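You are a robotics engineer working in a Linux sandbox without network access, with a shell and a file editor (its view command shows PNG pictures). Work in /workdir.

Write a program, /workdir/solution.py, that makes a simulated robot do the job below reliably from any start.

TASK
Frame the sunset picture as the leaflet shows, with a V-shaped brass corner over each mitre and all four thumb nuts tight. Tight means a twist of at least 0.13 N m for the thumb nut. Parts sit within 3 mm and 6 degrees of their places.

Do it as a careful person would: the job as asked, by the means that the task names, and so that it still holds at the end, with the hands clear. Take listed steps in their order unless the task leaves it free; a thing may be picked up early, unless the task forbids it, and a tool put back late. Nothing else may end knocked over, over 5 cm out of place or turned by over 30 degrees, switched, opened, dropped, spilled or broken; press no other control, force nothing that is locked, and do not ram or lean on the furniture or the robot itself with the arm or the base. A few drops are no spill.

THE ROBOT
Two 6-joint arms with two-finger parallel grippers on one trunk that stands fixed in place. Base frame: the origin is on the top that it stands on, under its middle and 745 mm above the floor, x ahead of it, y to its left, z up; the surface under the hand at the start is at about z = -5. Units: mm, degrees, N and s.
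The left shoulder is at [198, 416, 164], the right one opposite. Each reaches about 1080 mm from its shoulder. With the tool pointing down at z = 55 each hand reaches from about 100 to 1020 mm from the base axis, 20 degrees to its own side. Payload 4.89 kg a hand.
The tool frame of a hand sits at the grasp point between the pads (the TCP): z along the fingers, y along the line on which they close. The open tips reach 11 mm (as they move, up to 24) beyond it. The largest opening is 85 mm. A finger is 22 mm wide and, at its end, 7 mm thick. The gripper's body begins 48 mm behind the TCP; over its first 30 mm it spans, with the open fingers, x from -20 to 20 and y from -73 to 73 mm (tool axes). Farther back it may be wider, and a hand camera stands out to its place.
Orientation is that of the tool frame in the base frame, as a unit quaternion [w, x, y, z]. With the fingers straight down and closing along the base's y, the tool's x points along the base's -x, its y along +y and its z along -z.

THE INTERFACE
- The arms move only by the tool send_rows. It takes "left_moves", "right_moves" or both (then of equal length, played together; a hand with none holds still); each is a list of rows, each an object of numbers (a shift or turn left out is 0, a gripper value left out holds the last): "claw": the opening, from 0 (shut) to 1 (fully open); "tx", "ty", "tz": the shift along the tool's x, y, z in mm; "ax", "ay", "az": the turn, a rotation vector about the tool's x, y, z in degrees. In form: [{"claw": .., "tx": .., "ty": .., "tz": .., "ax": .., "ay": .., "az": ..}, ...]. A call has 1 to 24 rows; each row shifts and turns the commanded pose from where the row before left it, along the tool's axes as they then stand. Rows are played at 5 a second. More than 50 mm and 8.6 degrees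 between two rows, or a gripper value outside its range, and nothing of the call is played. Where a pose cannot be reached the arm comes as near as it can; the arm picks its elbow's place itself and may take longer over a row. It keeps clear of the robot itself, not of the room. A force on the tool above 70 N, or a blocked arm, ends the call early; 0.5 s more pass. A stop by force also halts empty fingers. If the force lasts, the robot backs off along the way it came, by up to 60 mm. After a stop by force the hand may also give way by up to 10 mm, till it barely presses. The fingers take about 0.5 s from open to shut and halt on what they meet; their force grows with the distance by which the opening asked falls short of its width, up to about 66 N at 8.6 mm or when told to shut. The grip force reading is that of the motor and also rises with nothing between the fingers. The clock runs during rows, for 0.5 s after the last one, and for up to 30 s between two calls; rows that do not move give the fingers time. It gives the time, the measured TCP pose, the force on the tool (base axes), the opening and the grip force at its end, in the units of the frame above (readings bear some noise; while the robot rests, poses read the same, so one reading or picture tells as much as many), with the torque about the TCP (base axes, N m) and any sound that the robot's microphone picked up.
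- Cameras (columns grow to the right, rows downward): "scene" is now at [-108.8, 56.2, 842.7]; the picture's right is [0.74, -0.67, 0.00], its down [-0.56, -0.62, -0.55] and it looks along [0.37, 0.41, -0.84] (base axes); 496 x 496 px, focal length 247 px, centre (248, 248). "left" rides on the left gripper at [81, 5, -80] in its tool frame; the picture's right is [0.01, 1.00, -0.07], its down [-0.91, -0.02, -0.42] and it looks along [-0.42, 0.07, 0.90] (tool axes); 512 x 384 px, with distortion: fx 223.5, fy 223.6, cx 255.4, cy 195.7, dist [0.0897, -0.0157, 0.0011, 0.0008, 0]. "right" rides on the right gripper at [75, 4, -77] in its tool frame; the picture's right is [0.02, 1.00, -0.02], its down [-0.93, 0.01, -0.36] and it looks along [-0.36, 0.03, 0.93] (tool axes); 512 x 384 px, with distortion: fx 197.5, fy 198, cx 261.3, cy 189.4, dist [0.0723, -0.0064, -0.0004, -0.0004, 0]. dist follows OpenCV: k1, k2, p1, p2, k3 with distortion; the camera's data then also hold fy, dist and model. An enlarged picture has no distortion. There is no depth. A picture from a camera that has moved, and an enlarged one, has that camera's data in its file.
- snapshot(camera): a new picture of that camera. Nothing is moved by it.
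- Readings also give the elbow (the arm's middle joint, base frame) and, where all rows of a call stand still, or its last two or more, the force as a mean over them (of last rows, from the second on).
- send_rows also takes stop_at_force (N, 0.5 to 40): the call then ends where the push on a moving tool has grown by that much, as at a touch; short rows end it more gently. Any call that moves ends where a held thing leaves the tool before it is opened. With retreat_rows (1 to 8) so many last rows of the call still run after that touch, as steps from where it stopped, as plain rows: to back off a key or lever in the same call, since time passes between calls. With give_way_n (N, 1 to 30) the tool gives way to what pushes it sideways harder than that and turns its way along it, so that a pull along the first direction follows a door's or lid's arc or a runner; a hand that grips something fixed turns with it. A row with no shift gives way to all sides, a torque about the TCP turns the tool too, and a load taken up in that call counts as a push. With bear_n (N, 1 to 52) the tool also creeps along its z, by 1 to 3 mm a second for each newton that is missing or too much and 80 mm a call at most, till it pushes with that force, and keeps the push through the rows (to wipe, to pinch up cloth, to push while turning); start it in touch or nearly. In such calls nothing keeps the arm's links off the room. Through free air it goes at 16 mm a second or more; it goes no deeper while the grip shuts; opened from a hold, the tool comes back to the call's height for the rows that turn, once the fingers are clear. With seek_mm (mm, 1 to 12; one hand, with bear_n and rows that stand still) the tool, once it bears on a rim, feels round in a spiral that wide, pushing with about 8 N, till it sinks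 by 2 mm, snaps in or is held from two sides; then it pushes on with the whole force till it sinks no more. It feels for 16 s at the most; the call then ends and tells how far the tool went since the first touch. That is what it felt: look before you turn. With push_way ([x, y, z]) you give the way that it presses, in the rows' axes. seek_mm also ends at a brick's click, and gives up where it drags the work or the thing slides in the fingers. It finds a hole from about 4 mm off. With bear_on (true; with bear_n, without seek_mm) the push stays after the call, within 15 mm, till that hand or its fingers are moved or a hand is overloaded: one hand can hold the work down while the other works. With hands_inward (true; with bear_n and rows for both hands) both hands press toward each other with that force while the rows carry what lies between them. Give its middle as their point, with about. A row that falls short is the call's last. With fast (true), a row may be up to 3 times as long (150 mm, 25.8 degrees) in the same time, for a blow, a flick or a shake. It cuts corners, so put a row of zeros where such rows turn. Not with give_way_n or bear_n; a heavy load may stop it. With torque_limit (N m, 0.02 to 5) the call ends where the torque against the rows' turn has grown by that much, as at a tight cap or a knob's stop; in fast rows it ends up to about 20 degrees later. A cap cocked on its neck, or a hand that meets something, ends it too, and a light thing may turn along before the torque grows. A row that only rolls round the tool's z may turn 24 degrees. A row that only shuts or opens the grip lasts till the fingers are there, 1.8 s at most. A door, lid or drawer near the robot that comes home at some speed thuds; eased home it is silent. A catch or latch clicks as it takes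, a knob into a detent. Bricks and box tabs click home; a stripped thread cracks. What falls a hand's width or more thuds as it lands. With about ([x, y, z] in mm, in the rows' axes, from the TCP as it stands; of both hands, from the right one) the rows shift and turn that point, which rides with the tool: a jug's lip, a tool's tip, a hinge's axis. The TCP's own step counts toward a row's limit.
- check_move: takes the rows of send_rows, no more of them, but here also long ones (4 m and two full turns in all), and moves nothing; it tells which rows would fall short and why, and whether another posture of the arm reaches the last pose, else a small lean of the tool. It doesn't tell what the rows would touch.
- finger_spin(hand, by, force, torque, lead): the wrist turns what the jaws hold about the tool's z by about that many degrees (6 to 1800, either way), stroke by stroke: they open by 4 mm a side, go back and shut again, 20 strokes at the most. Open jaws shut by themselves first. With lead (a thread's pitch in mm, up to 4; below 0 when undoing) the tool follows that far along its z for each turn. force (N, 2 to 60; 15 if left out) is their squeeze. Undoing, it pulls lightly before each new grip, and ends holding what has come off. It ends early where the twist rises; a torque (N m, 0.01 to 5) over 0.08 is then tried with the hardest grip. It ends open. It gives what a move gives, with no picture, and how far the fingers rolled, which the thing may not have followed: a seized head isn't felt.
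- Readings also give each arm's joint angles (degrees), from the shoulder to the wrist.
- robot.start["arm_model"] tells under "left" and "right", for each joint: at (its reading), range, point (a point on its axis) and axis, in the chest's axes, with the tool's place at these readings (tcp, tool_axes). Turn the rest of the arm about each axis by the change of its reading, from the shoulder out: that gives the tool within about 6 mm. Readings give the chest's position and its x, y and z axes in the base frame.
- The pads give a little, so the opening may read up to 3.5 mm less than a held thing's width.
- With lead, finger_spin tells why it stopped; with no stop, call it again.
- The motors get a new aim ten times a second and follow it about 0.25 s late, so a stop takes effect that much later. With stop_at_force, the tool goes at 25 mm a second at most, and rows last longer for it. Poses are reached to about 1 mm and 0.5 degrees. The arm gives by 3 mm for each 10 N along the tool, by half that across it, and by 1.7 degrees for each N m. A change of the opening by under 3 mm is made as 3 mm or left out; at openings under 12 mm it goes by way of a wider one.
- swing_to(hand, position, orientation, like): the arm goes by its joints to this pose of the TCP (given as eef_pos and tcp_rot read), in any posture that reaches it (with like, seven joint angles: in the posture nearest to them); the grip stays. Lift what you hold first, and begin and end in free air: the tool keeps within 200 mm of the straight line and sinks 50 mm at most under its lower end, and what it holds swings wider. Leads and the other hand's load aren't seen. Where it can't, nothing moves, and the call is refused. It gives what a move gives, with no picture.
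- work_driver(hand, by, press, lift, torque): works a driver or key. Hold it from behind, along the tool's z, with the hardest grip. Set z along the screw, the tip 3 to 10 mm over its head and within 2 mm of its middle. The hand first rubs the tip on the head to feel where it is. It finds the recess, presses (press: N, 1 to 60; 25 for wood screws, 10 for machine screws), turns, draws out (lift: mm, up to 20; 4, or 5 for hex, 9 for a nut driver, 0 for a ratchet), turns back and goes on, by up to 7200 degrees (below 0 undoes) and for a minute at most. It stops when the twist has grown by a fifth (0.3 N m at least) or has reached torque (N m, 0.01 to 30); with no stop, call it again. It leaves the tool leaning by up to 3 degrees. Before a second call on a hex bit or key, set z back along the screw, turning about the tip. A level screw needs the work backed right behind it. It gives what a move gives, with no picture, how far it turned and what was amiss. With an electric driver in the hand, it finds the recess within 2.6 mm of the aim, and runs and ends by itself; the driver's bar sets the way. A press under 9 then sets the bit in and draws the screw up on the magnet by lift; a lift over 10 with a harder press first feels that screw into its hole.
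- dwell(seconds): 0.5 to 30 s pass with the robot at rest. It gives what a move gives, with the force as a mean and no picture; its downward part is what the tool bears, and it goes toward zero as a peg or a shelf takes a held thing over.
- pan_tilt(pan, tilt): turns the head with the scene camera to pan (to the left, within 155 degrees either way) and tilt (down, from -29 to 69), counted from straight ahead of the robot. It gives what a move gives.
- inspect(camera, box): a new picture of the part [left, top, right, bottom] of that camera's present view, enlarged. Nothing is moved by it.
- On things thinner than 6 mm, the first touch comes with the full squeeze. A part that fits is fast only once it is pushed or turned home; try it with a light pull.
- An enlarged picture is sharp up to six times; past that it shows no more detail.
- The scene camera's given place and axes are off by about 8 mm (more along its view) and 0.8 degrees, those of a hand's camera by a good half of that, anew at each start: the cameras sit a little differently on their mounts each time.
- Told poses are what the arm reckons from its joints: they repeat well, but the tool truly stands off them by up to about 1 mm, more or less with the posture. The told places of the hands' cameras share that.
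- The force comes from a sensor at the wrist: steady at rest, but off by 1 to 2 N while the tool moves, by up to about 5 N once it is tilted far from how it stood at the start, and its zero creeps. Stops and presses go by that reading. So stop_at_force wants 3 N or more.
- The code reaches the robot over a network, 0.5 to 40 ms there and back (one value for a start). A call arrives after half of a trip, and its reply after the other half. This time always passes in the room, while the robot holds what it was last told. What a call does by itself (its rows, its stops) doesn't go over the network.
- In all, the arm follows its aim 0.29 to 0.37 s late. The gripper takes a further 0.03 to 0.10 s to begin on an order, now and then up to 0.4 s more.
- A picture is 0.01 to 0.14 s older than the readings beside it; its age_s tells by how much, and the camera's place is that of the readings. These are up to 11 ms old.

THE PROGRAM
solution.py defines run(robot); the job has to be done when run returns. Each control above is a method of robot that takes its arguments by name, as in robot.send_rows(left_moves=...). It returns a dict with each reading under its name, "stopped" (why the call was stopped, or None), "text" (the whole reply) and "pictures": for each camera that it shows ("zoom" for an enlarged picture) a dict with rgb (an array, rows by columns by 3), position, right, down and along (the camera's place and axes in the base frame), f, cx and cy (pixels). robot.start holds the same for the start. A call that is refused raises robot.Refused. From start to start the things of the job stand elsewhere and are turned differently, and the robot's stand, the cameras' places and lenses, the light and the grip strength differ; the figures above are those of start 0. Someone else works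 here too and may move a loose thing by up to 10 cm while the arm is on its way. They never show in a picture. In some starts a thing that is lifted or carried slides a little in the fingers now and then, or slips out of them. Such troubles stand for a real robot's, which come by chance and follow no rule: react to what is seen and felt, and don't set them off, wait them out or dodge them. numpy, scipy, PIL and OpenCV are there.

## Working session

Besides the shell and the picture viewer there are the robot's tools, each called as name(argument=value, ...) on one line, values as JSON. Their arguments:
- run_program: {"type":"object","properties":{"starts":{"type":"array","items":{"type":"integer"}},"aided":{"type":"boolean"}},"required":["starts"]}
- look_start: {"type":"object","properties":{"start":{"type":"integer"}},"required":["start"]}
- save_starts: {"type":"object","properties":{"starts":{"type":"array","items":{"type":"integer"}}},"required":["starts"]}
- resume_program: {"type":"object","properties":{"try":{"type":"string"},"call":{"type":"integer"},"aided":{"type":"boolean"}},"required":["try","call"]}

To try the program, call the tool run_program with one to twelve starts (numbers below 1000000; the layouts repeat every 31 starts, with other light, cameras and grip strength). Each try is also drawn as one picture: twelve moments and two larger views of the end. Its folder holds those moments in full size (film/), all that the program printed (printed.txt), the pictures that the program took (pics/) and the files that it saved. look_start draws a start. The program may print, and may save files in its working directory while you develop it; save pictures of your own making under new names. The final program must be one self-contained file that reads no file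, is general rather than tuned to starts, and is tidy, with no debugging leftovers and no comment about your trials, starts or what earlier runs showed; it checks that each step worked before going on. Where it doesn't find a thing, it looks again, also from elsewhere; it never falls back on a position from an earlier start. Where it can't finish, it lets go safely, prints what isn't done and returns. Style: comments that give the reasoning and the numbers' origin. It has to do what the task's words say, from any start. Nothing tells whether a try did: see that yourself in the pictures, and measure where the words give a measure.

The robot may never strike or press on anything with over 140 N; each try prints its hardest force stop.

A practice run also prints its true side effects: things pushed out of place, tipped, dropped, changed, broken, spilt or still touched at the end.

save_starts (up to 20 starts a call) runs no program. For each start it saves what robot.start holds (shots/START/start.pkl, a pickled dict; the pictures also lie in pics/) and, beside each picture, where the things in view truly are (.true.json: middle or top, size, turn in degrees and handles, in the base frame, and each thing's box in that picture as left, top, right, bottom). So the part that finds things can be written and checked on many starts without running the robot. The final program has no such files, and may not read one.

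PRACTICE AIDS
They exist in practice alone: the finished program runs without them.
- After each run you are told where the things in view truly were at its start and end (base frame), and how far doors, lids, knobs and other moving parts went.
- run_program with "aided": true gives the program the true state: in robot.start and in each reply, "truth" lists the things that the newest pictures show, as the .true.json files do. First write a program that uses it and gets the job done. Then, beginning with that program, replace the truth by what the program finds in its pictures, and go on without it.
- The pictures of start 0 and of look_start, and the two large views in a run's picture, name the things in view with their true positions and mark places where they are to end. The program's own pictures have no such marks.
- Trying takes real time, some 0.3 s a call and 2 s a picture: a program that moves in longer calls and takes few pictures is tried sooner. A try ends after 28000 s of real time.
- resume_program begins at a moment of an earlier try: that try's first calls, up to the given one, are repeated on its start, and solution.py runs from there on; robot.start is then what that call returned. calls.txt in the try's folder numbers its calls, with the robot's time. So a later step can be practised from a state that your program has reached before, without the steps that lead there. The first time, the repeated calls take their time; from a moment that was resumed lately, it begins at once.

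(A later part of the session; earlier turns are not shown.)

```bash
cd /workdir && cat src/i_flat.py
```

```text
# ---------------------------------------------------------------------------------------------------------------------
# The parts that lie flat: they are taken from above and lowered straight onto their seats

CLEARLY = 0.77  # of the edges of a part that lies as it should, at least this share fits; of a fallen one, less
HOVER = 55.0  # a carried part's underside over the panel, clear of the studs
UNDER = 5.0  # the tips reach this far under spacer and mount, for a safe hold; these drop the last bit between the pins
ENGAGED = 6.2  # a nut's height over its seat when its thread meets the stud's; on top of the stud it is 9.5


def grip_width(part):
    return {**BAR, 'corner': 2 * LEG_HALF, 'nut': 2 * NUT_RADIUS}.get(part.kind, RAIL_OUT + RAIL_IN) * part.scale


def grips_of(part, lean):
    """The tool's poses on a part, each with a cost. Near a base or the leaflet the tool has to lean; it does so about
    the line on which the fingers close, and by 30 degrees at most toward the camera, which would get too low."""
    s, kind, width = part.scale, part.kind, grip_width(part)
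    if kind in BAR:  # across a side, best the middle of a long one
        low, (a, b) = -UNDER, np.array(SHEET) * s - width / 2
        places = [(turn('z', yaw) @ shift(x, b), abs(x) / 20) for yaw in (0, 180) for x in (0, -30, 30)]
        places += [(turn('z', yaw) @ shift(y=a), 3) for yaw in (90, 270)]
    elif kind in RAIL_HALF:  # by its lip, so that the inner finger stays over the pane
        low = (RAIL_HEIGHT - RAIL_LIP) * s + 1.5
        places = [(shift(x, (RAIL_OUT - RAIL_IN) / 2 * s), abs(x) / 5) for x in (0, -20, 20)]
    elif kind == 'corner':  # across a leg
        low, out = -0.3, LEG_HALF * s + 17 + abs(lean) / 10
        places = [(lying(-out, 0, 0, 180), 0), (lying(0, -out, 0, 270), 0)]
    else:
        low, places = 3.5, [(turn('z', yaw), 0) for yaw in range(0, 180, 45)]
    grips = []
    for (place, cost), yaw, angle in itertools.product(places, (0, 180), {lean, -lean} - {-45}):
        sin, cos = np.sin(np.radians(angle)), np.cos(np.radians(angle))  # the 22 mm wide tips then hold with a corner
        tips = shift(-11 * cos * angle / 45, 0, low + 11 * abs(sin)) @ turn('y', angle)
        hidden = 3 * (kind == 'corner' and yaw == 180)  # the knee then lies behind the fingers, for the camera
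        hidden += max(0, -angle) / 8 * (kind != 'nut')  # and a low camera sees little of part and panel
        grips.append((place @ turn('z', yaw) @ tips @ shift(z=tip_reach(width)) @ DOWN, cost + hidden + lean / 3))
    return grips


def hand_room(cell, part, tool, opening, floor=-np.inf):
    """How near the fingers (22 mm wide, 7 mm thick at the end, then spreading) and the camera get to the table and to
    other parts. The floor on which the part lies does not count: the tips stop on that."""
    profile = [(0, 0), (7, 0), (9, 10), (12, 22), (16, 36), (28, 48), (38, 62), (63 - opening / 2, 81)]
    fingers = [(x, side * (opening / 2 + out), tip_reach(opening) - up)
               for x in (-11, -4, 4, 11) for side in (-1, 1) for out, up in profile]
    points = apply(tool, np.r_[fingers, box_corners((60, -34, -124), (108, 39, -76))])
    points[:, 2] = np.maximum(points[:, 2], floor + 4)
    gaps = [other.distance(points).min() for other in [cell.panel, *cell.parts] if other is not part]
    return min(gaps + [points[:, 2].min() - cell.table] * bool(floor < cell.table - 50))


def is_covered(cell, arm, part, tool):
    """Whether the frame stands between the hand's camera and a part."""
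    ray = np.linspace(part.centre, (tool @ arm.mount)[:3, 3], 30)
    return any(other.distance(ray).min() < 5 for other in cell.seated(*RAIL_HALF))


def plan_flat(cell, part):
    """The arm, grip and seat for a part, chosen so that the others of its kind can also get to a seat; or None.

    Room beyond 12 mm earns nothing, so a plain grip by the arm that is at work wins wherever it will do."""
    if part.kind == 'nut':  # it is round, so its grips can be lined up with the nearest base
        part.pose = lying(*part.pose[:3, 3], np.degrees(np.arctan2(*nearest_spoke(cell, [part.centre])[::-1])))
    seats = cell.free_seats(part.kind)
    parts = [part, *(other for other in cell.loose(part.kind) if other is not part)][:len(seats)]
    best = {}
    for lean in (0, 15, 30, 45):
        for arm in cell.arms:
            putting = {}  # a round nut gives the same few tool poses again and again

            def put_ease(seat):
                tool = cell.panel.pose @ seat @ grip
                key = (tool.round(1) + 0).tobytes()
                if key not in putting:
                    putting[key] = cell.ease(arm, [tool, shift(z=45) @ tool], apply(inverse(grip), part.hull()))
                return putting[key]

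            for grip, cost in grips_of(part, lean):
                cost += 2 * (arm is not cell.working)
                for i, each in enumerate(parts):
                    tool = each.pose @ grip
                    take = min(cell.ease(arm, [tool, shift(z=70) @ tool]),
                               4 * hand_room(cell, each, tool, grip_width(each) + 10, each.pose[2, 3]))
                    blind = 3 * is_covered(cell, arm, each, shift(z=16) @ tool)
                    for j, turns in enumerate(seats if take > 0 else []):
                        seat = max(turns, key=put_ease)
                        ease = min(take, put_ease(seat))
                        mark = min(4 * ease - 9, ease, 12) + 0.01 * (take + put_ease(seat)) - cost - blind
                        if ease > 0 and mark > best.get((i, j), [-99])[0]:
                            best[i, j] = mark, arm, grip, seat
        orders = [order for order in itertools.permutations(range(len(seats)), len(parts)) if (0, order[0]) in best]
        marks = {order: [best.get(pair, [-50])[0] for pair in enumerate(order)] for order in orders}
        order = max(orders, key=lambda order: sum(marks[order]), default=None)
        if order and min(marks[order]) > 12 - (lean + 15) / 3:  # more lean could not do better
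            break
    if not order:
        return None
    log('plan', part.kind, best[0, order[0]][1].name, 'lean', round(tilt_of(best[0, order[0]][2])), np.array(marks[order]))
    return best[0, order[0]][1:]


def shows_bore(picture, nut):
    """Whether a nut is upside down: the rim of its 6 mm bore is a step from light to dark; a dome's middle gleams."""
    light = np.log(picture.rgb.sum(2) + 30)
    middles = ground_grid(nut.pose @ shift(z=NUT_HEIGHT * nut.scale), *[np.arange(-3, 3.1, 0.5)] * 2).reshape(-1, 1, 3)
    inner, outer = (sample(picture, light, middles + circle(0, 0, 0, radius, count=24).points)[0]
                    for radius in (2.4 * nut.scale, 4 * nut.scale))
    log('bore', np.percentile(outer - inner, 35, axis=1).max())
    return np.percentile(outer - inner, 35, axis=1).max() > 0.1


def measure_part(cell, arm, part, pictures, spread, reaches):
    """Refines a lying part's pose from pictures, the last one just taken. Returns the share of its edges that fit."""
    if part.kind in ('corner', 'nut'):
        pictures = [cell.enlarge(arm, pictures[-1], part.bodies(), 10)]
    if part.kind == 'nut' and 'nut' in cell.astray and spread > 2 and shows_bore(pictures[0], part):
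        return 0
    if part.kind == 'nut':  # the gleams and shades on its dome are stronger than its edge, so only the material counts
        pictures[0].rgb = np.dstack([100 * brassiness(tones_of(cell, pictures[0]))] * 3)
    tip = spread if part.kind in BAR and len(pictures) > 1 else 1e-3  # these lie on bars, and may have tipped off one
    height = spread / 4 if part.kind == 'corner' else tip  # their rest is 11 to 13 mm high
    spreads = spread, spread, height, tip, tip, 1e-3 if part.kind == 'nut' else spread
    pose, share = fit_pose(pictures, part.outline, part.pose, spreads, reaches)
    log('measure', part.kind, six_of(inverse(part.pose) @ pose), share)
    part.pose = pose
    return share


def tell_from_shadow(part, pictures):
    """A card's shadow is a ring like the card, and the black spacer's is as dark. So fits are started from places round
    about, and the one with the sharpest edges is taken."""
    flat = lying(*part.pose[:3, 3], yaw_of(part.pose))
    guesses = [part.pose] + [flat @ shift(x, y) for x in (0, -10, 10) for y in (0, -10, 10)]
    guesses = [climb(pictures, part.outline[::2], guess, TIPPING_STEPS, 4)[1] for guess in guesses]
    fits = [fit_pose(pictures, part.outline, guess, [4] * 6, (4, 2.5, 1.5))[0] for guess in guesses]
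    part.pose = best_supported(pictures, part.outline, fits)[1]


def look_closely(cell, arm, part):
    """Finds a part anew from straight above; someone may have moved it since it was last seen. Returns the share of its
    edges that fit."""
    two = part.kind in BAR or part.kind in cell.astray  # two views tell the height
    for _ in range(3):
        pictures = []
        for aside in (-45, 45) if two else (0,):
            pictures += cell.view(arm, part.centre + aside * part.pose[:3, int(part.kind in RAIL_HALF)], 240)
        others = [other.centre for other in cell.loose(part.kind) if other is not part]
        found = best_first((mark / np.hypot(80, np.linalg.norm(seen.centre - part.centre)), mark, seen)
                           for mark, seen in detect(cell, pictures, part.kind, part.centre)
                           if not any(np.linalg.norm((seen.centre - other)[:2]) < 12 for other in others))
        if not found:
            break
        _, mark, seen = found[0]
        if np.linalg.norm((seen.centre - part.centre)[:2]) < 20:
            part.pose = seen.pose
            if part.kind in BAR:
                tell_from_shadow(seen, pictures)
            share = measure_part(cell, arm, seen, pictures, 4, (4, 2.5, 1.5))
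            if LOOKS[part.kind][0] == 'brass' and mark < 0.3 and share < CLEARLY:  # a joint in a pine rest reaches 0.26
                break
            if share > (0.5 if part.kind in BAR or not two else CLEARLY):
                part.pose = seen.pose
            cell.parts += [other for _, mark, other in found[1:] if mark > 0.42]  # the survey may have missed these
            return share
        cell.mistaken += [(part.kind, part.pose[:2, 3])] * (part.kind not in cell.astray)
        part.pose = seen.pose
    raise cell.forget(part, 'is not where it seemed to be')


def take_flat(cell, arm, part, grip):
    """Takes a part, keeping an eye on it till the fingers are just above it."""
    width = grip_width(part)
    above, opening = {'corner': (25, 85), 'nut': (35, 50)}.get(part.kind, (50, width + 30))

    def watch(part, least):
        in_sight = not is_covered(cell, arm, part, arm.pose)
        if in_sight and measure_part(cell, arm, part, [cell.look(arm)], 2, (3, 1.5, 1)) < least:
            raise Trouble(f'the {part.kind} has moved')

    cell.travel(arm, drawn_back(part.pose @ grip, above), opening)
    watch(part, 0.5)
    tool, under = part.pose @ grip, UNDER * (part.kind in BAR)
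    arm.line(drawn_back(tool, 16 + under), opening=width + 10)
    watch(copy.copy(part), 0.35)  # the fingers now hide too much of it for a measurement
    if arm.lower(tool, step=4):
        if arm.pose[2, 3] > tool[2, 3] + under + 2.5:
            raise Trouble(f'the fingers met something beside the {part.kind}')
        arm.line(shift(z=0.3) @ arm.aim)
    grip = grip @ shift(*(inverse(tool) @ arm.pose)[:3, 3] * [1, 0, 1])  # the fingers centre the part
    take_up(cell, arm, part, width, part.pose)
    arm.hold = grip
    if part.kind in BAR:  # if it has tipped, the way has to allow for its lowest corner
        measure_hold(arm, part, [from_tool(arm, cell.look(arm))])


def from_tool(arm, picture):
    """The picture with its camera placed in the tool's frame, in which a held part stands still."""
    picture, back = copy.copy(picture), inverse(arm.pose)
    picture.pose, picture.hidden = back @ picture.pose, [apply(back, body) for body in picture.hidden]
    return picture


def centre_on_stud(cell, arm, picture, seat):
    """Rails and corners have play, so the aim is taken at the stud itself: a flat top 3 mm wide, a 1 mm chamfer."""
    tip = pose = cell.panel.pose @ shift(*seat[:2, 3], STUD[2] * cell.scale)
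    close = cell.enlarge(arm, picture, tip[:3, 3], 8)
    rings = (circle(0, 0, 0, 1.5, count=24) + circle(0, 0, -1, 2.5, count=40)).scaled(cell.scale)
    for steps in (np.arange(-3.5, 3.6, 0.25), np.arange(-0.3, 0.31, 0.1)):
        support, pose = best_supported([close], rings, [pose @ shift(x, y) for x in steps for y in steps])
    log('stud', (pose - tip)[:2, 3], support)
    DEBUG.append(('stud', close.call, tip, pose))
    if support > 0.3:
        cell.set_panel(shift(*(pose - tip)[:2, 3]) @ cell.panel.pose)


def measure_hold(arm, part, pictures):
    """Finds how a part lies in the fingers. The pads fix it across them, but thin card may droop; and if the edges
    don't fit, it has slid down or swung between them."""
    fingers, droop = shift(z=tip_reach(arm.opening) - 3), 1.0 if part.kind in BAR else 0.1
    outline = {'nut': part.outline, 'corner': Outline(*part.outline.columns()[:3])}.get(part.kind, part.outline.solid())
    turns = (1e-3,) * 3 if part.kind == 'nut' else (droop, 0.15, 0.15)
    pose, share = fit_pose(pictures, outline, inverse(arm.hold), (0.5, 0.3, 0.2, *turns), (2.5, 1.5, 1), fingers)
    if share < 0.9 and part.kind != 'nut':
        guesses = [fingers @ turn('y', swing) @ inverse(arm.hold @ fingers) for swing in range(-10, 11, 5)]
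        fits = [fit_pose(pictures[-1:], outline, guess, (1, 0.3, 2, droop, 3, 0.2), (5, 3, 2, 1.5, 1), fingers)
                for guess in guesses]
        pose, share = max([(pose, share)] + [(slid, fit - 0.07) for slid, fit in fits], key=lambda pair: pair[1])
    log('in hand', six_of(inverse(fingers) @ pose @ arm.hold @ fingers), share)
    if share < 0.55:
        raise Trouble(f'the {part.kind} has shifted in the fingers')
    arm.hold = inverse(pose)


def aim_flat(cell, arm, part, seat):
    """Carries a part over its seat, measuring the panel and the part in the fingers on the way."""
    hover, small, held = shift(z=HOVER * cell.scale - seat[2, 3]) @ seat @ arm.hold, part.kind in ('corner', 'nut'), []
    camera = (hover @ arm.mount)[:3, 3]
    sight = (camera - hover[:3, 2] * (camera[2] - STUD[2] * cell.scale) / hover[2, 2])[:2]

    def has_room(stop):
        spoke = nearest_spoke(cell, apply(stop, arm.load))
        return np.linalg.norm(spoke) > BULGE and cell.ease(arm, [stop], arm.load) > 8

    def look_at(place):
        stops = [cell.panel.pose @ shift(*share * (place - sight)) @ hover for share in (1, 0.7, 0.4, 0)]
        cell.travel(arm, next(filter(has_room, stops), stops[-1]))
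        part.pose = arm.pose @ inverse(arm.hold)
        picture = cell.look(arm)
        held.append(from_tool(arm, cell.enlarge(arm, picture, part.bodies(), 8) if small else picture))
        picture.hidden += part.bodies()
        return picture

    # The hand first stops where its camera looks at the middle of the panel, and so sees edges all round. Spacer and
    # mount would hide the panel's near end from there, so that is looked at through their window.
    first = np.clip(sight, (-65, -40), (65, 40)) + 75 * hover[:2, 0] * (part.kind in BAR)
    for least in (0.72, 0.55):
        pictures = [look_at(first), look_at(seat[:2, 3] if small else sight)]
        if measure_panel(cell, pictures, cell.panel.pose, (3, 2, 1.5), least):
            break
        find_panel_again(cell, arm)
    else:
        raise Trouble('the back panel cannot be measured')
    if small:
        centre_on_stud(cell, arm, pictures[1], seat)
    cell.travel(arm, cell.panel.pose @ hover)
    measure_hold(arm, part, held[-2:])


def press_in(cell, arm, part, seat):
    """Lowers a part onto its pins or its stud. Returns how much too high it then seems."""
    s, place = cell.scale, cell.panel.pose @ seat
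    goal = shift(z=ENGAGED * s * (part.kind == 'nut')) @ place @ arm.hold
    if part.kind in RAIL_HALF:
        # A rail goes down 7 mm outside its place and then in between its neighbours, before the pins reach its holes.
        out = 7 * place[:3, 1]
        arm.line(shift(*out + [0, 0, (STUD[2] + 3) * s]) @ goal)
        if not arm.lower(shift(*out + [0, 0, 16.5 * s]) @ goal):
            arm.play([shift(*share * out + [0, 0, 16.5 * s]) @ goal for share in (0.7, 0.4, 0.2, 0, 0)])
    else:
        arm.settle(shift(z=(STUD[2] + 3) * s - seat[2, 3]) @ place @ arm.hold)
    arm.lower(shift(z=-2) @ goal, step=2.5)
    log('short', arm.pose[2, 3] - goal[2, 3], arm.force)
    force, home = 4 if part.kind in (*BAR, 'nut') else 9, goal[2, 3] + UNDER * (part.kind in BAR)
    if arm.pose[2, 3] > home + 0.8:  # heights are known to about 1 mm
        ease_home(arm, home + 1.8, force)
    # On top of its stud a nut is 3 mm too high; on their pins a corner is 5 mm and the others 13 or more. Less than
    # that comes of a slide in the fingers.
    if arm.pose[2, 3] > home + {'nut': 1.8, 'corner': 3.8}.get(part.kind, 6):
        raise Trouble(f'the {part.kind} does not go down')
    return arm.pose[2, 3] - home


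def set_in(cell, arm, part, seat):
    """Leaves a part on its seat. True if it was felt to go all the way down."""
    down = False
    with contextlib.suppress(Slipped):  # from here, it may well have dropped into place
        down = press_in(cell, arm, part, seat) < 1.8
        arm.grip(grip_width(part) + 24)  # a part may cling to a pad: at this width the pins strip it off
    arm.held = None
    note_seated(cell, part, seat)
    arm.rise(35)
    return down


def is_on_seat(cell, arm, part):
    """Sees from above whether a rail or a corner is on its seat. A glare may hide it, so it gets a second look."""
    play = 1, 1, 1e-3, 1e-3, 1e-3, 1
    for point in (cell.panel.pose[:3, 3], part.centre):
        pictures = cell.view(arm, point, 230)
        if not measure_panel(cell, pictures, cell.panel.pose, (6, 3, 1.5)):
            pictures = find_panel_again(cell, arm)
        _, share = fit_pose(pictures, part.outline.solid(), part.pose, play, (3, 2), tolerance=1.2)
        log('seat', part.kind, six_of(inverse(part.pose) @ _)[[0, 1, 5]], share)
        if share > 0.45:
            return True
    return False


def choose_flat(cell, kind):
    """A loose part of this kind, measured and lying as it should, and the plan for it."""
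    if cell.attempt > 1:
        cell.astray.add(kind)
    if cell.attempt:  # the last attempt may have pushed the frame, whose own parts must not be taken for loose ones
        with contextlib.suppress(Trouble):  # a fallen card may hide it
            find_panel_again(cell, cell.working)
    if not cell.loose(kind):
        take_stock(cell, survey(cell))
    if not cell.loose(kind):
        raise Trouble(f'no {kind} is in sight')
    part = cell.loose(kind)[0]
    for looks in range(8):
        plan, stray = plan_flat(cell, part), kind in cell.astray - BAR.keys()
        cell.change_to(plan[0] if plan else cell.handiest(part.centre))
        share = look_closely(cell, cell.working, part)
        if share < 0.5 and not stray:
            raise cell.forget(part, 'is not where it seemed to be')
        doubted = stray and (share < CLEARLY or cell.attempt % 4 == 3 and not looks)  # or it keeps failing as it lies
        if not doubted or set_right(cell, part):
            plan = plan_flat(cell, part)
            if plan:
                return part, plan
            cell.astray.add(kind)  # it may tip over as it is fetched
            fetch(cell, part)
    raise cell.forget(part, 'cannot be brought to lie as it should')


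def put_flat(cell, kind):
    part, (arm, grip, seat) = choose_flat(cell, kind)
    cell.change_to(arm)
    take_flat(cell, arm, part, grip)
    aim_flat(cell, arm, part, seat)
    down = set_in(cell, arm, part, seat)
    if kind in (*RAIL_HALF, 'corner') and not is_on_seat(cell, arm, part):
        raise cell.unseat(part, 'is not on its seat')
    if not down and kind not in BAR:
        # Where to feel its top. Over an empty seat the fingers get at least 4 mm lower.
        top = {'corner': (-PIN_GAP / 2, 0, BRASS), 'nut': (0, 0, ENGAGED + NUT_HEIGHT)}.get(kind, (0, 8, RAIL_HEIGHT))
        if feels_wrong(cell, part.pose @ shift(*np.array(top) * part.scale)):
            raise cell.unseat(part, 'is not down on its seat')
    cell.astray.discard(kind)
    cell.spot = None


def put_card(cell, kind):
    """Spacer or mount. The side that was held went down by feel; the far one could still hang on a pin."""
    if not cell.seated(kind):
        put_flat(cell, kind)
    part = cell.seated(kind)[0]
    a, b = (np.array(SHEET) - BAR[kind] / 2) * cell.scale
    hand = apply(inverse(part.pose), cell.working.pose[:3, 3])[:2]
    if not lies_flat(cell, part, sorted([(0, b), (0, -b), (a, 0), (-a, 0)], key=lambda place: hand @ place)[:2]):
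        raise cell.unseat(part, 'does not lie flat on the panel')
```

```bash
cd /workdir && cat src/g_survey.py src/z_main.py
```

```text
# ---------------------------------------------------------------------------------------------------------------------
# Looking round, and measuring the panel and the hand cameras against each other

def find_leaflet(cell):
    """Finds the leaflet roughly, from high up and close to the left arm's base, where nothing can be in the way."""
    arm = cell.left
    for each in (cell.left, cell.right):
        cell.draw_in(each)
    pictures = [Picture(cell.call('snapshot', camera='scene')['pictures']['scene'], hidden=cell.arm_bodies())]
    for azimuth in np.array([20, -35]) - 10 * cell.attempt:
        cell.travel(arm, lying(*arm.chain.base[:2], PARKED[1], azimuth) @ shift(x=PARKED[0]) @ turn('y', -15) @ DOWN)
        pictures.append(cell.look(arm))
        pictures[-1].hidden = cell.arm_bodies(arm)
    cell.leaflet = leaflet_place(cell, pictures)
    cell.choose_parking()


def survey(cell):
    """Pictures of the whole mat from a row of places 420 mm up. Each survey takes another row, to see behind things."""
    x, aside = ((-230, 0), (-370, 90), (-200, -70))[cell.surveys % 3]
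    cell.surveys += 1
    pictures, yaw = [], yaw_of(cell.leaflet)
    for y in range(-380, 600, 235):
        point = apply(cell.leaflet, [x, y + aside, 0])
        arm = cell.handiest(point)
        cell.change_to(arm)
        heading = cell.heading(arm, point)  # the picture's long side goes across the mat; far places are seen aslant
        pictures += cell.view(arm, point, 420, directions_of((yaw + 90, yaw - 90), (10, -8))
                              + directions_of((heading, heading + 180, yaw + 90, yaw - 90), (0, -12, 25, -25, -35)))
    return pictures + [cell.overview(point)]


def find_bare_panel(cell, pictures):
    """The panel at the size that it seems to have. The mount is nearly as large, but the mat shows through it."""
    mat, panels = bare_mat(cell, pictures, None, 5), []
    for cell.scale in np.linspace(*SCALES, 7):
        for mark, pose in candidates(cell, pictures, 'panel')[:3]:
            middle = ground_grid(pose, np.arange(-70, 71, 10.0), np.arange(-45, 46, 10.0)).reshape(-1, 3)
            panels.append((mark * (1 - mat.at(middle).mean()), Part('panel', pose, cell.scale)))
    if not panels or best_first(panels)[0][0] < 0.15 / (1 + cell.attempt):
        raise Trouble('the back panel is not in sight')
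    log('panels', [(round(float(m), 2), round(float(p.scale), 2), *np.int_(p.pose[:2, 3]).tolist()) for m, p in best_first(panels)[:8]])
    return best_first(panels)[0][1]


def get_ready(cell):
    """Finds leaflet and panel, calibrates the left camera, and notes where the parts are."""
    if cell.leaflet is None:
        find_leaflet(cell)
    pictures = survey(cell)
    measure_leaflet(cell, pictures, 12)  # the camera's and the table's told places are good to about that
    cell.panel = find_bare_panel(cell, pictures)
    cell.scale = cell.panel.scale
    calibrate(cell, cell.left)
    for picture in pictures[:-1]:  # the last one is the head's
        picture.pose = picture.told @ motion(cell.left.camera_error)
    measure_leaflet(cell, pictures, 2)
    take_stock(cell, pictures)
    if cell.attempt < 3 and clear_of_base(cell, cell.panel):
        find_panel_again(cell, cell.working)


def call_in_right(cell):
    """The right camera is measured now, while the panel is still bare. If that hand can't get there, it isn't used."""
    if np.linalg.norm((cell.panel.pose[:3, 3] - cell.right.chain.base)[:2]) < 880 and cell.attempt < 3:
        if cell.attempt:
            cell.change_to(cell.left)
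            find_panel_again(cell, cell.left)
        cell.change_to(cell.right)
        calibrate(cell, cell.right)


def take_stock(cell, pictures):
    """Replaces what was known of the loose parts by what these pictures show."""
    cell.parts = cell.seated(*ORDER) + cell.loose('pane')
    if not cell.seated('picture'):
        found = picture_candidates(cell, pictures)
        if not found:
            raise Trouble('the picture is not in sight')
        log('   seen picture', P(found[0][1]), found[0][0])
        note_picture(cell, found[0][1])
    cell.carry = CARRY
    for kind in LOOKS:
        if kind in ORDER and kind not in UPRIGHT and cell.free_seats(kind):
            cell.parts += [part for _, part in detect(cell, pictures, kind)[:len(cell.free_seats(kind))]]


def note_picture(cell, pose):
    """The pane hardly shows. Until the rack has been seen whole, the arms reckon with one on either side."""
    cell.parts = [part for part in cell.parts if part.kind not in ('picture', 'pane')]
    cell.parts += [Part(kind, pose @ shift(z=side * SLOT_GAP * cell.scale), cell.scale)
                   for kind, side in (('picture', 0), ('pane', -1), ('pane', 1))]
    cell.slot = pose[:3, 3]
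    cell.choose_parking()


def frame_outline(cell):
    """The edges that show where the panel is, in its frame: its own, and those of the parts that cover them."""
    outline = cell.panel.outline
    for sheet in [part for part in cell.seated('picture', *BAR) if part.done][-1:]:  # it has play, so it counts half
        outline += sheet.outline[::2].moved(sheet.seat)
    for rail in cell.seated(*RAIL_HALF):
        outline = outline[apply(inverse(rail.seat), outline.points)[:, 1] < -RAIL_IN * cell.scale - 8]
    for rail in cell.seated(*RAIL_HALF):  # without their mitres; the sheets keep them at the outer end of their play
        edges = rail.outline
        outline += edges[(np.abs(edges.outward[:, 1]) > 0.99) | (edges.wall[:, 2] == 0)].moved(rail.seat @ shift(y=0.4))
    for corner in cell.seated('corner'):  # seen at a slant, it hides the rails' edges beside it too
        outline = outline[corner.distance(apply(cell.panel.pose, outline.points), axes=2) > 11]
        outline += corner.outline.moved(corner.seat)
    return outline


def calibrate(cell, arm):
    """Finds how the hand's camera truly sits, together with the panel's pose and, the first time, its height and scale.

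    Turned views fix the camera's place across the tool, leaning ones that along it, near and far ones the scale."""
    centre, carry, pictures = cell.panel.pose[:3, 3], cell.carry, []
    for yaw, lean, height in ((0, 8, 400), (-90, 10, 190), (0, 12, 190), (0, -15, 220), (0, 35, 220), (90, 35, 220),
                              (90, -15, 220), (90, 10, 190), (170, 10, 200)):
        yaws = cell.heading(arm, centre) + yaw + np.array([0, -20, 20, 180])
        pictures += cell.view(arm, centre, height, directions_of(yaws, (lean, lean / 2)))
        if pictures:
            cell.carry = CARRY  # from the first view on, the hand stays over the panel
    cell.carry = carry
    if len(pictures) < 4:
        raise Trouble(f'the {arm.name} arm reaches too few views of the panel')
    first = not cell.other(arm).calibrated
    nominal, guess = cell.panel.nominal, cell.panel.pose

    def outline_at(numbers):
        return nominal.scaled(numbers[10], numbers[11]).moved(guess @ lying(*numbers[6:10]))

    def camera_at(picture, numbers):
        return picture.told @ motion(numbers[:6])

    spread = [5, 5, 5, 0.5, 0.5, 0.5, 8, 8, 6 if first else 0.3, 3, 0.03 if first else 1e-4, 0.05]
    start = [0] * 10 + [cell.scale, 0]
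    numbers, share = fit_edges(pictures, outline_at, start, spread, (16, 10, 6, 4, 2, 1.2, 1), camera_at)
    log('calibration', arm.name, len(pictures), numbers, share)
    if share < 0.7 or not SCALES[0] < numbers[10] < SCALES[1]:
        raise Trouble(f'the {arm.name} camera could not be measured against the panel')
    arm.calibrated = True
    higher = feel(cell, guess @ lying(*numbers[6:10])) if first else np.nan
    if abs(higher) < 4:  # the height is seen to within 2 mm, and felt to within 0.3
        numbers[8], spread[8] = numbers[8] + higher, 0.01
        numbers, _ = fit_edges(pictures, outline_at, numbers, spread, (3, 1.5, 1), camera_at)
        log('refit', numbers, _)
    arm.camera_error = numbers[:6]
    if first:
        cell.scale = cell.panel.scale = numbers[10]
        cell.set_panel(guess @ lying(*numbers[6:10]))
        cell.table = cell.leaflet[2, 3] = cell.panel.pose[2, 3] - PANEL[2] * cell.scale


def measure_panel(cell, pictures, guess, reaches, least=0.62):
    """Fits the frame's edges; True if enough of them fit. A panel that has slid along two sides still fits by half."""
    nuts = [body for nut in cell.seated('nut') for body in Part('nut', guess @ nut.seat, cell.scale).bodies()]
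    spread, tolerance = reaches[0] * np.array([0.7, 0.7, 1e-4, 1e-4, 1e-4, 0.3]), 0.7 * reaches[-1]
    pose, share = fit_pose(pictures, frame_outline(cell), guess, spread, reaches, hidden=nuts, tolerance=tolerance)
    log('panel', six_of(inverse(cell.panel.pose) @ pose)[[0, 1, 5]], share)
    if share > least:
        cell.set_panel(pose)
    return share > least


def find_panel_again(cell, arm):
    old, outline = cell.panel.pose, frame_outline(cell)[::3]
    pictures, found = cell.view(arm, old[:3, 3], 330), []
    for pose in [old] + [pose for _, pose in candidates(cell, pictures, 'panel', old[:3, 3])[:4]]:
        pose = pose @ turn('z', 180 * (apart(old, pose)[1] > 90))
        found.append(climb(pictures, outline, pose, np.diag([2, 2, 0, 0, 0, 0.7])[[5, 0, 1, 5, 0, 1]], 12))
    if not measure_panel(cell, pictures, best_first(found)[0][1], (6, 3, 2)):
        raise Trouble('the back panel is not where it was')
    return pictures

# ---------------------------------------------------------------------------------------------------------------------
# The job

ATTEMPTS = 9
STEPS = [('finding the kit', get_ready), ('measuring the right camera', call_in_right),
         ('the picture', lay_sheet, 'picture'), ('finding the pane', look_at_pane),
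         ('the spacer', put_card, 'spacer'), ('the window mount', put_card, 'mount'), ('the pane', lay_sheet, 'pane'),
         *[('a long rail', put_flat, 'long rail')] * 2, *[('a short rail', put_flat, 'short rail')] * 2,
         ('bringing the studs within reach', slide_frame),
         *[('a brass corner', put_flat, 'corner')] * 4, *[('a thumb nut', screw_on)] * 4]


def carry_out(cell, name, step, *arguments):
    """Tries a step until it works; after each failure the hand is emptied and lifted. True if it worked."""
    for cell.attempt in range(ATTEMPTS):
        try:
            step(cell, *arguments)
            print(f'Done: {name}.')
            return True
        except Exception as trouble:  # besides Trouble, a fit may break down on pictures that show nothing of use
            print(f'Trouble with {name}: {trouble}.')
        for _ in range(2):  # the part may slip while it is being put back
            try:
                let_go(cell, cell.working)
                break
            except Exception as trouble:
                print(f'Trouble letting go: {trouble}.')
    return False


def run(robot):
    cell = Cell(robot)
    for index, step in enumerate(STEPS):
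        if not carry_out(cell, *step):
            print('Not done: ' + ', '.join(name for name, *_ in STEPS[index:]) + '.')
            break
    carry_out(cell, 'taking the hands clear', lambda cell: cell.park(cell.working))
```

```bash
cd /workdir && cat src/e_cell.py
```

```text
# ---------------------------------------------------------------------------------------------------------------------
# The cell: what is known of the room, and moves through it. One arm works at a time while the other waits aside.

POLE = [((0, 0, z), 55) for z in (0, 40)] + [((-0.17 * z, 0, z), 40) for z in range(80, 880, 40)]  # the head's stand
PARKED = (330.0, 430.0)  # a waiting hand's distance from its base, and its height
CARRY = 68.0  # over the table; clears the finished frame, which is 53 mm high
RACK_ZONE = ((-340, 400, 0), (-90, 620, 175))  # from the leaflet's foot: avoided until the upright sheets are found
WAYS = [*itertools.product((CARRY, 130, 200, 300), ((0, 2000), (340, 2000)), (True, False)),
        *itertools.product((100, 200, 300, 400), ((340, 600), (340, 480), (300, 300)), (False,))]


class Cell:
    def __init__(self, robot):
        self.robot = robot
        self.readings = dict(robot.start)
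        self.left, self.right = Arm(self, 'left'), Arm(self, 'right')
        self.working = self.left
        self.table = -5.0  # as told, until it is measured
        self.scale = 1.0
        self.parts = []
        self.panel = None
        self.slot = None  # where the picture stood in the rack
        self.leaflet = None  # the pose of the middle of its foot, x toward the wall
        self.leaflet_half = 260.0  # half its width, with room for error until it is measured
        self.carry = 230.0  # the least height of a way; it clears the upright sheets until these are found
        self.surveys = 0
        self.attempt = 0  # at the present step; a new attempt looks from another side
        self.mistaken = []  # (kind, place) of what proved not to be there
        self.astray = set()  # the kinds of which a part has fallen or is missing: it may lie anywhere and anyhow
        self.lost = {}  # where a picture or pane that has fallen was last known to be
        self.pane_rides = False  # whether the pane was last felt to ride on the pins
        self.spot = None  # the clear place on the mat to which a stray part was last brought

    def call(self, name, **arguments):
        try:
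            reply = getattr(self.robot, name)(**arguments)
        except self.robot.Refused as refusal:
            raise Trouble(f'{name} was refused: {refusal}') from refusal
        self.readings.update(reply)
        return reply

    @property
    def arms(self):
        """Those that can work, the one that is at work first."""
        return [arm for arm in (self.working, self.other(self.working)) if arm.calibrated]

    def handiest(self, point):
        """The arm for which a point is nearest to the middle of its reach."""
        return min(self.arms or [self.left], key=lambda arm: abs(np.linalg.norm(point - arm.chain.base) - 450))

    def other(self, arm):
        return self.right if arm is self.left else self.left

    def loose(self, *kinds):
        return [part for part in self.parts if part.seat is None and part.kind in kinds]

    def seated(self, *kinds):
        return [part for part in self.parts if part.seat is not None and part.kind in kinds]

    def free_seats(self, kind):
        taken = [part.seat[:2, 3] for part in self.seated(kind)]
        return [turns for turns in seats_of(kind, self.scale)
                if not any(np.linalg.norm(turns[0][:2, 3] - place) < 20 for place in taken)]

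    def set_panel(self, pose):
        self.panel.pose = pose
        for part in self.seated(*ORDER):
            part.pose = pose @ part.seat

    def unseat(self, part, reason):
        """The part will be looked for from its seat on, before any other."""
        self.parts.remove(part)
        self.parts.insert(0, part)
        part.seat = None
        self.astray.add(part.kind)
        return Trouble(f'the {part.kind} {reason}')

    def forget(self, part, reason):
        self.parts.remove(part)
        self.mistaken.append((part.kind, part.pose[:2, 3]))
        return Trouble(f'the {part.kind} {reason}')

    # Clearance

    def leaflet_distance(self, points):
        if self.leaflet is None:
            return np.full(len(points), 999.0)
        x, y, z = np.moveaxis(apply(inverse(self.leaflet), points), -1, 0)
        slope = np.radians(LEAFLET_SLOPE)
        wedge = np.maximum.reduce([np.cos(slope) * z - np.sin(slope) * x, np.abs(y) - self.leaflet_half, z - 285])
        return np.minimum(wedge, 185 - x)  # the wall is just behind its top

    def room_distance(self, points):
        """How far points are from the leaflet, the wall behind it, the head's stand and the sheets in the rack."""
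        centres, radii = (np.array(column) for column in zip(*POLE))
        distance = np.min(np.linalg.norm(points[:, None] - centres, axis=2) - radii, axis=1)
        distance = np.minimum(distance, self.leaflet_distance(points))
        if self.leaflet is not None and self.slot is None:
            distance = np.minimum(distance, box_distance(apply(inverse(self.leaflet), points), *RACK_ZONE))
        for part in self.loose(*UPRIGHT):  # thickened, so that no way passes through between two of its steps
            distance = np.minimum(distance, part.distance(points) - 15) if part.stands else distance
        return distance

    def room_clearance(self, arm, joints):
        """The rack may stand close to the base, which turns on the spot and so needs no margin."""
        return np.min((self.room_distance(arm.chain.spheres(joints)) - arm.chain.radii)[arm.chain.swings])

    def clearance(self, arm, joints, load=NOTHING, parked=False):
        """The least room that the arm, and what it holds, has to the room and to the other arm (once it is parked)."""
        centres, radii, link = arm.chain.spheres(joints), arm.chain.radii, arm.chain.link
        other = self.other(arm)
        theirs = other.chain.spheres(other.parking if parked else other.joints)
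        points = apply(arm.chain.forward(joints), np.r_[load, [[0, 0, 15]]])
        least = np.where(link < 5, 50, 0.7 * radii)  # check_move has the arms meet at these gaps; 50 is safe for all

        def gap(a, a_radii, b, b_radii):
            return np.min(np.linalg.norm(a[:, None] - b, axis=2) - np.reshape(a_radii, (-1, 1)) - b_radii)

        safe, bare = (gap(centres, radii + margin, theirs, other.chain.radii) for margin in (50, least))
        return min(self.room_clearance(arm, joints), np.min(self.room_distance(points)) + 10, max(safe, bare / 4),
                   np.min((centres[:, 2] - radii)[(link > 0) & (link < 5)]) - self.table - 55,
                   gap(centres[link == 5], radii[link == 5], centres[link < 2], radii[link < 2]),
                   gap(points, 12, centres[link < 3], radii[link < 3]), gap(points, 0, theirs, other.chain.radii),
                   *(4 * np.abs(joints - stop).max() - 12 for stop in arm.barred))

    def ease(self, arm, poses, load=NOTHING):
        """How comfortable a run of poses is: its least clearance in mm or slack in thirds of a degree; 30 is plenty."""
        joints, least = arm.chain.solve(poses[0]), 30.0
        for pose in poses:
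            joints = None if joints is None else arm.chain.follow(pose, joints)
            if joints is None:
                return -99.0
            least = min(least, self.clearance(arm, joints, load, parked=True), 3 * arm.chain.slack(joints))
        return least

    # Ways

    def raised(self, arm, pose, height):
        """The pose, lifted if need be till the fingers and what they hold are this high over the table."""
        lowest = apply(pose, np.r_[arm.load, [[0, 0, 24]]])[:, 2].min()
        return shift(z=max(0, self.table + height - lowest)) @ pose

    def way(self, arm, goal, height, straight, radii):
        """Joint angles along a way: up to `height`, to within `radii` of the arm's base, across in a straight line or
        by the joints, and likewise down to the goal. None where the arm cannot follow."""
        chain = arm.chain
        tops = [self.raised(arm, pose, height) for pose in (arm.aim, goal)]
        spokes = [(pose[:3, 3] - chain.base)[:2] for pose in tops]
        ends = [shift(*unit(spoke) * np.clip(np.linalg.norm(spoke), *radii) - spoke) @ top
                for spoke, top in zip(spokes, tops)]
        path = [chain.follow(arm.aim, arm.joints)]

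        def extend(a, b):
            distance, angle = apart(a, b)
            count = int(max(distance / 40, angle / 8)) + 1
            for i in range(count if distance + angle > 0.5 else 0):
                if path[-1] is not None:
                    path.append(chain.follow(between(a, b, (i + 1) / count), path[-1]))

        extend(arm.aim, tops[0])
        extend(tops[0], ends[0])
        if straight:
            extend(*ends)
        else:
            first, last = path[-1], chain.solve(goal)
            last = chain.follow(ends[1], last)
            if first is None or last is None:
                return None
            poses = [chain.forward(first + share * (last - first)) for share in np.linspace(0, 1, 9)]
            length, angle = np.sum([apart(a, b) for a, b in zip(poses, poses[1:])], axis=0)
            count = int(max(length / 42, angle / 7.8)) + 1
            for share in np.arange(1, count + 1) / count:  # the joints' way may sag: keep it up
                joints = first + share * (last - first)
                path.append(chain.follow(self.raised(arm, chain.forward(joints), height), joints))
        extend(ends[1], tops[1])
        extend(tops[1], goal)
        return None if any(joints is None or chain.slack(joints) < -3 for joints in path[1:]) else path

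    def travel(self, arm, goal, opening=None):
        """Takes the lowest way to the goal that keeps 20 mm clear of everything and 35 mm clear of the leaflet, which a
        touch can knock over; or as clear as its ends are."""
        last = arm.chain.solve(goal)
        if last is None:
            raise NoWay(f'the {arm.name} arm does not reach {goal[:3, 3].round()}')
        half = (arm.opening if opening is None else opening) / 2 + 7
        load = np.r_[arm.load, [[0, -half, 15], [0, half, 15]]]

        def gaps(joints):
            to_leaflet = min(np.min(self.leaflet_distance(arm.chain.spheres(joints)) - arm.chain.radii),
                             np.min(self.leaflet_distance(apply(arm.chain.forward(joints), load))))
            return np.array([self.clearance(arm, joints, load), to_leaflet])

        wanted, ways = np.min([(20, 35), gaps(arm.joints) - 2, gaps(last) - 2], axis=0), []
        for height, radii, straight in WAYS:
            path = self.way(arm, goal, max(height, self.carry), straight, radii)
            if path is None:
                continue
            steps = [a + share * (b - a) for a, b in zip(path, path[1:]) for share in (1 / 3, 2 / 3, 1)]
            least = np.min([wanted, *map(gaps, steps)], axis=0)
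            if np.all(least >= np.min([2 * wanted, wanted, (3, 8)], axis=0)):
                ways.append((np.sum((least - wanted) * [1, 0.3]), [*map(arm.chain.forward, path[1:-1]), goal]))
            if np.all(least >= wanted):
                break
        if not ways:
            raise NoWay(f'the {arm.name} arm finds no clear way to {goal[:3, 3].round()}')
        poses = max(ways, key=lambda way: way[0])[1]
        if arm.held:  # start and stop gently with a part in the hand
            poses = [between(arm.aim, poses[0], 0.3), *poses[:-1], between(([arm.aim] + poses)[-2], goal, 0.7), goal]
        start = arm.aim
        try:
            arm.play(poses, opening)
            if np.linalg.norm(arm.force) > 15:
                raise Blocked(f'the {arm.name} hand has met something')
        except Blocked:  # back off along the way, or every new way would start in the same touch
            reached = np.argmin([sum(apart(arm.pose, pose)) for pose in poses])
            arm.play([start, *poses][reached::-1][:3])
            raise
        if max(apart(arm.aim, goal)) > 1:
            arm.line(goal)
        distance, angle = apart(arm.pose, goal)
        if distance > 6 or angle > 3:
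            raise Trouble(f'the {arm.name} arm ended {distance:.0f} mm and {angle:.0f} degrees off its aim')

    def draw_in(self, arm):
        """Back toward its base and up, without any swing: the one move that is safe before the room is known."""
        away = unit((arm.aim[:3, 3] - arm.chain.base)[:2])
        goal = lying(*(arm.chain.base[:2] + PARKED[0] * away), PARKED[1], yaw_of(arm.aim @ DOWN)) @ DOWN
        arm.line(arm.chain.forward(np.r_[arm.joints[0], arm.chain.solve(goal)[1:]]), 45, opening=85)
        arm.parking = arm.joints

    def choose_parking(self):
        """An arm waits drawn in, and swung outward as far as the wall and the sheets in the rack let it: 120 degrees
        take even its shoulder, which sticks out sideways, out of the other arm's way."""
        for arm, side in ((self.left, 1), (self.right, -1)):
            def is_free(joints):
                centres, radii = arm.chain.spheres(joints), arm.chain.radii
                return np.min(self.leaflet_distance(centres) - radii) > 110 and self.room_clearance(arm, joints) > 20

            sweep = [arm.chain.solve(lying(*arm.chain.base[:2], PARKED[1], side * swing) @ shift(x=PARKED[0]) @ DOWN)
                     for swing in range(-20, 125, 5)]
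            free = itertools.takewhile(is_free, itertools.dropwhile(lambda joints: not is_free(joints), sweep))
            arm.parking = [arm.parking, *free][-1]

    def park(self, arm):
        if np.abs(arm.joints - arm.parking).max() > 3:
            self.travel(arm, arm.chain.forward(arm.parking), opening=85)

    def change_to(self, arm):
        self.park(self.other(arm))
        self.working = arm

    def heading(self, arm, point):
        """The yaw at which the hand's camera is on the side of the arm's own base."""
        return np.degrees(np.arctan2(*(point - arm.chain.base)[1::-1]))

    # Pictures

    def arm_bodies(self, looking=None):
        """The arms, what they hold and the head's stand as small convex bodies, to mask them in pictures."""
        ball = unit(np.array([p for p in itertools.product((-1, 0, 1), repeat=3) if any(p)], float))[::2]
        spheres, grippers = POLE[:14], []
        for arm in (self.left, self.right):
            keep = arm.chain.link < (5 if arm is looking else 6)
            spheres += zip(arm.chain.spheres(arm.joints)[keep], arm.chain.radii[keep])
            grippers += gripper_bodies(arm.pose, arm.opening)
            if arm.held:
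                grippers += Part(arm.held.kind, arm.pose @ inverse(arm.hold), self.scale).bodies()
        return [centre + 1.15 * radius * np.r_[ball, -ball] for centre, radius in spheres] + grippers

    def overview(self, point):
        """The head camera's picture toward a point."""
        self.call('pan_tilt', pan=round(np.degrees(np.arctan2(point[1], point[0] + 150))), tilt=55)
        self.call('dwell', seconds=0.5)
        return Picture(self.call('snapshot', camera='scene')['pictures']['scene'], hidden=self.arm_bodies())

    def look(self, arm):
        arm.play([arm.aim])  # a picture is older than the readings, so the arm has to have stood a moment
        data = self.call('snapshot', camera=arm.name)['pictures'][arm.name]
        arm.note_mount(data)
        return Picture(data, arm.camera_error, gripper_bodies(arm.pose, arm.opening))

    def enlarge(self, arm, picture, points, margin):
        """An enlarged picture of where these points lie in one just taken, with a margin in mm round them."""
        points = np.reshape(points, (-1, 1, 3)) + box_corners((-margin, -margin, 0), (margin, margin, 0))
        pixels = np.clip(picture.project(points.reshape(-1, 3))[0], 0, picture.size - 1)
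        low, high = pixels.min(0), pixels.max(0)
        half = np.clip(((high - low + 16) / picture.size).max(), 1 / 6, 1) * picture.size / 2  # sharp up to 6 times
        middle = np.clip((low + high) / 2, half, picture.size - half)
        box = np.r_[middle - half, middle + half].astype(int).tolist()
        data = self.call('inspect', camera=arm.name, box=box)['pictures']['zoom']
        return Picture(data, arm.camera_error, picture.hidden)

    def in_sight(self, arm, tool, point):
        """False if an arm would stand between the hand's camera and the point."""
        ray = np.linspace((tool @ arm.mount)[:3, 3], point, 20)[:, None]
        other = self.other(arm)
        return all((np.linalg.norm(ray - chain.spheres(joints), axis=2) > chain.radii)[:, chain.link < 4].all()
                   for chain, joints in ((arm.chain, arm.chain.solve(tool)), (other.chain, other.joints)))

    def view(self, arm, point, height, directions=None):
        """A list with one picture of a point, taken this high over it from the first of the directions (yaw, lean) that
        leaves the arm room; empty if none does. The point shows 10 degrees over the middle, since the fingers take up
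        the picture's lower part. At a lean of 15 degrees it is straight below the camera."""
        if arm is not self.working:
            self.change_to(arm)
        if directions is None:
            yaw = self.heading(arm, point) + 70 * self.attempt
            directions = directions_of(yaw + np.array([0, 180, -90, 90, -45, 45]), (12, -5, 28, -22, 45))
        for room, (yaw, lean) in itertools.product((20, 4), directions):
            tool = turn('z', yaw) @ turn('y', lean) @ DOWN
            camera = tool @ arm.mount
            sight = camera[:3, :3] @ [0, -0.174, 0.985]
            pose = shift(*(point - camera[:3, 3] + sight * height / sight[2])) @ tool
            if self.ease(arm, [pose], arm.load) > room and self.in_sight(arm, pose, point):
                try:
                    self.travel(arm, pose, opening=None if arm.held else 85)
                except NoWay:
                    continue
                picture = self.look(arm)
                picture.hidden = self.arm_bodies(arm)
                return [picture]
        return []


def directions_of(yaws, leans):
    return [(yaw, lean) for lean in leans for yaw in yaws]
```

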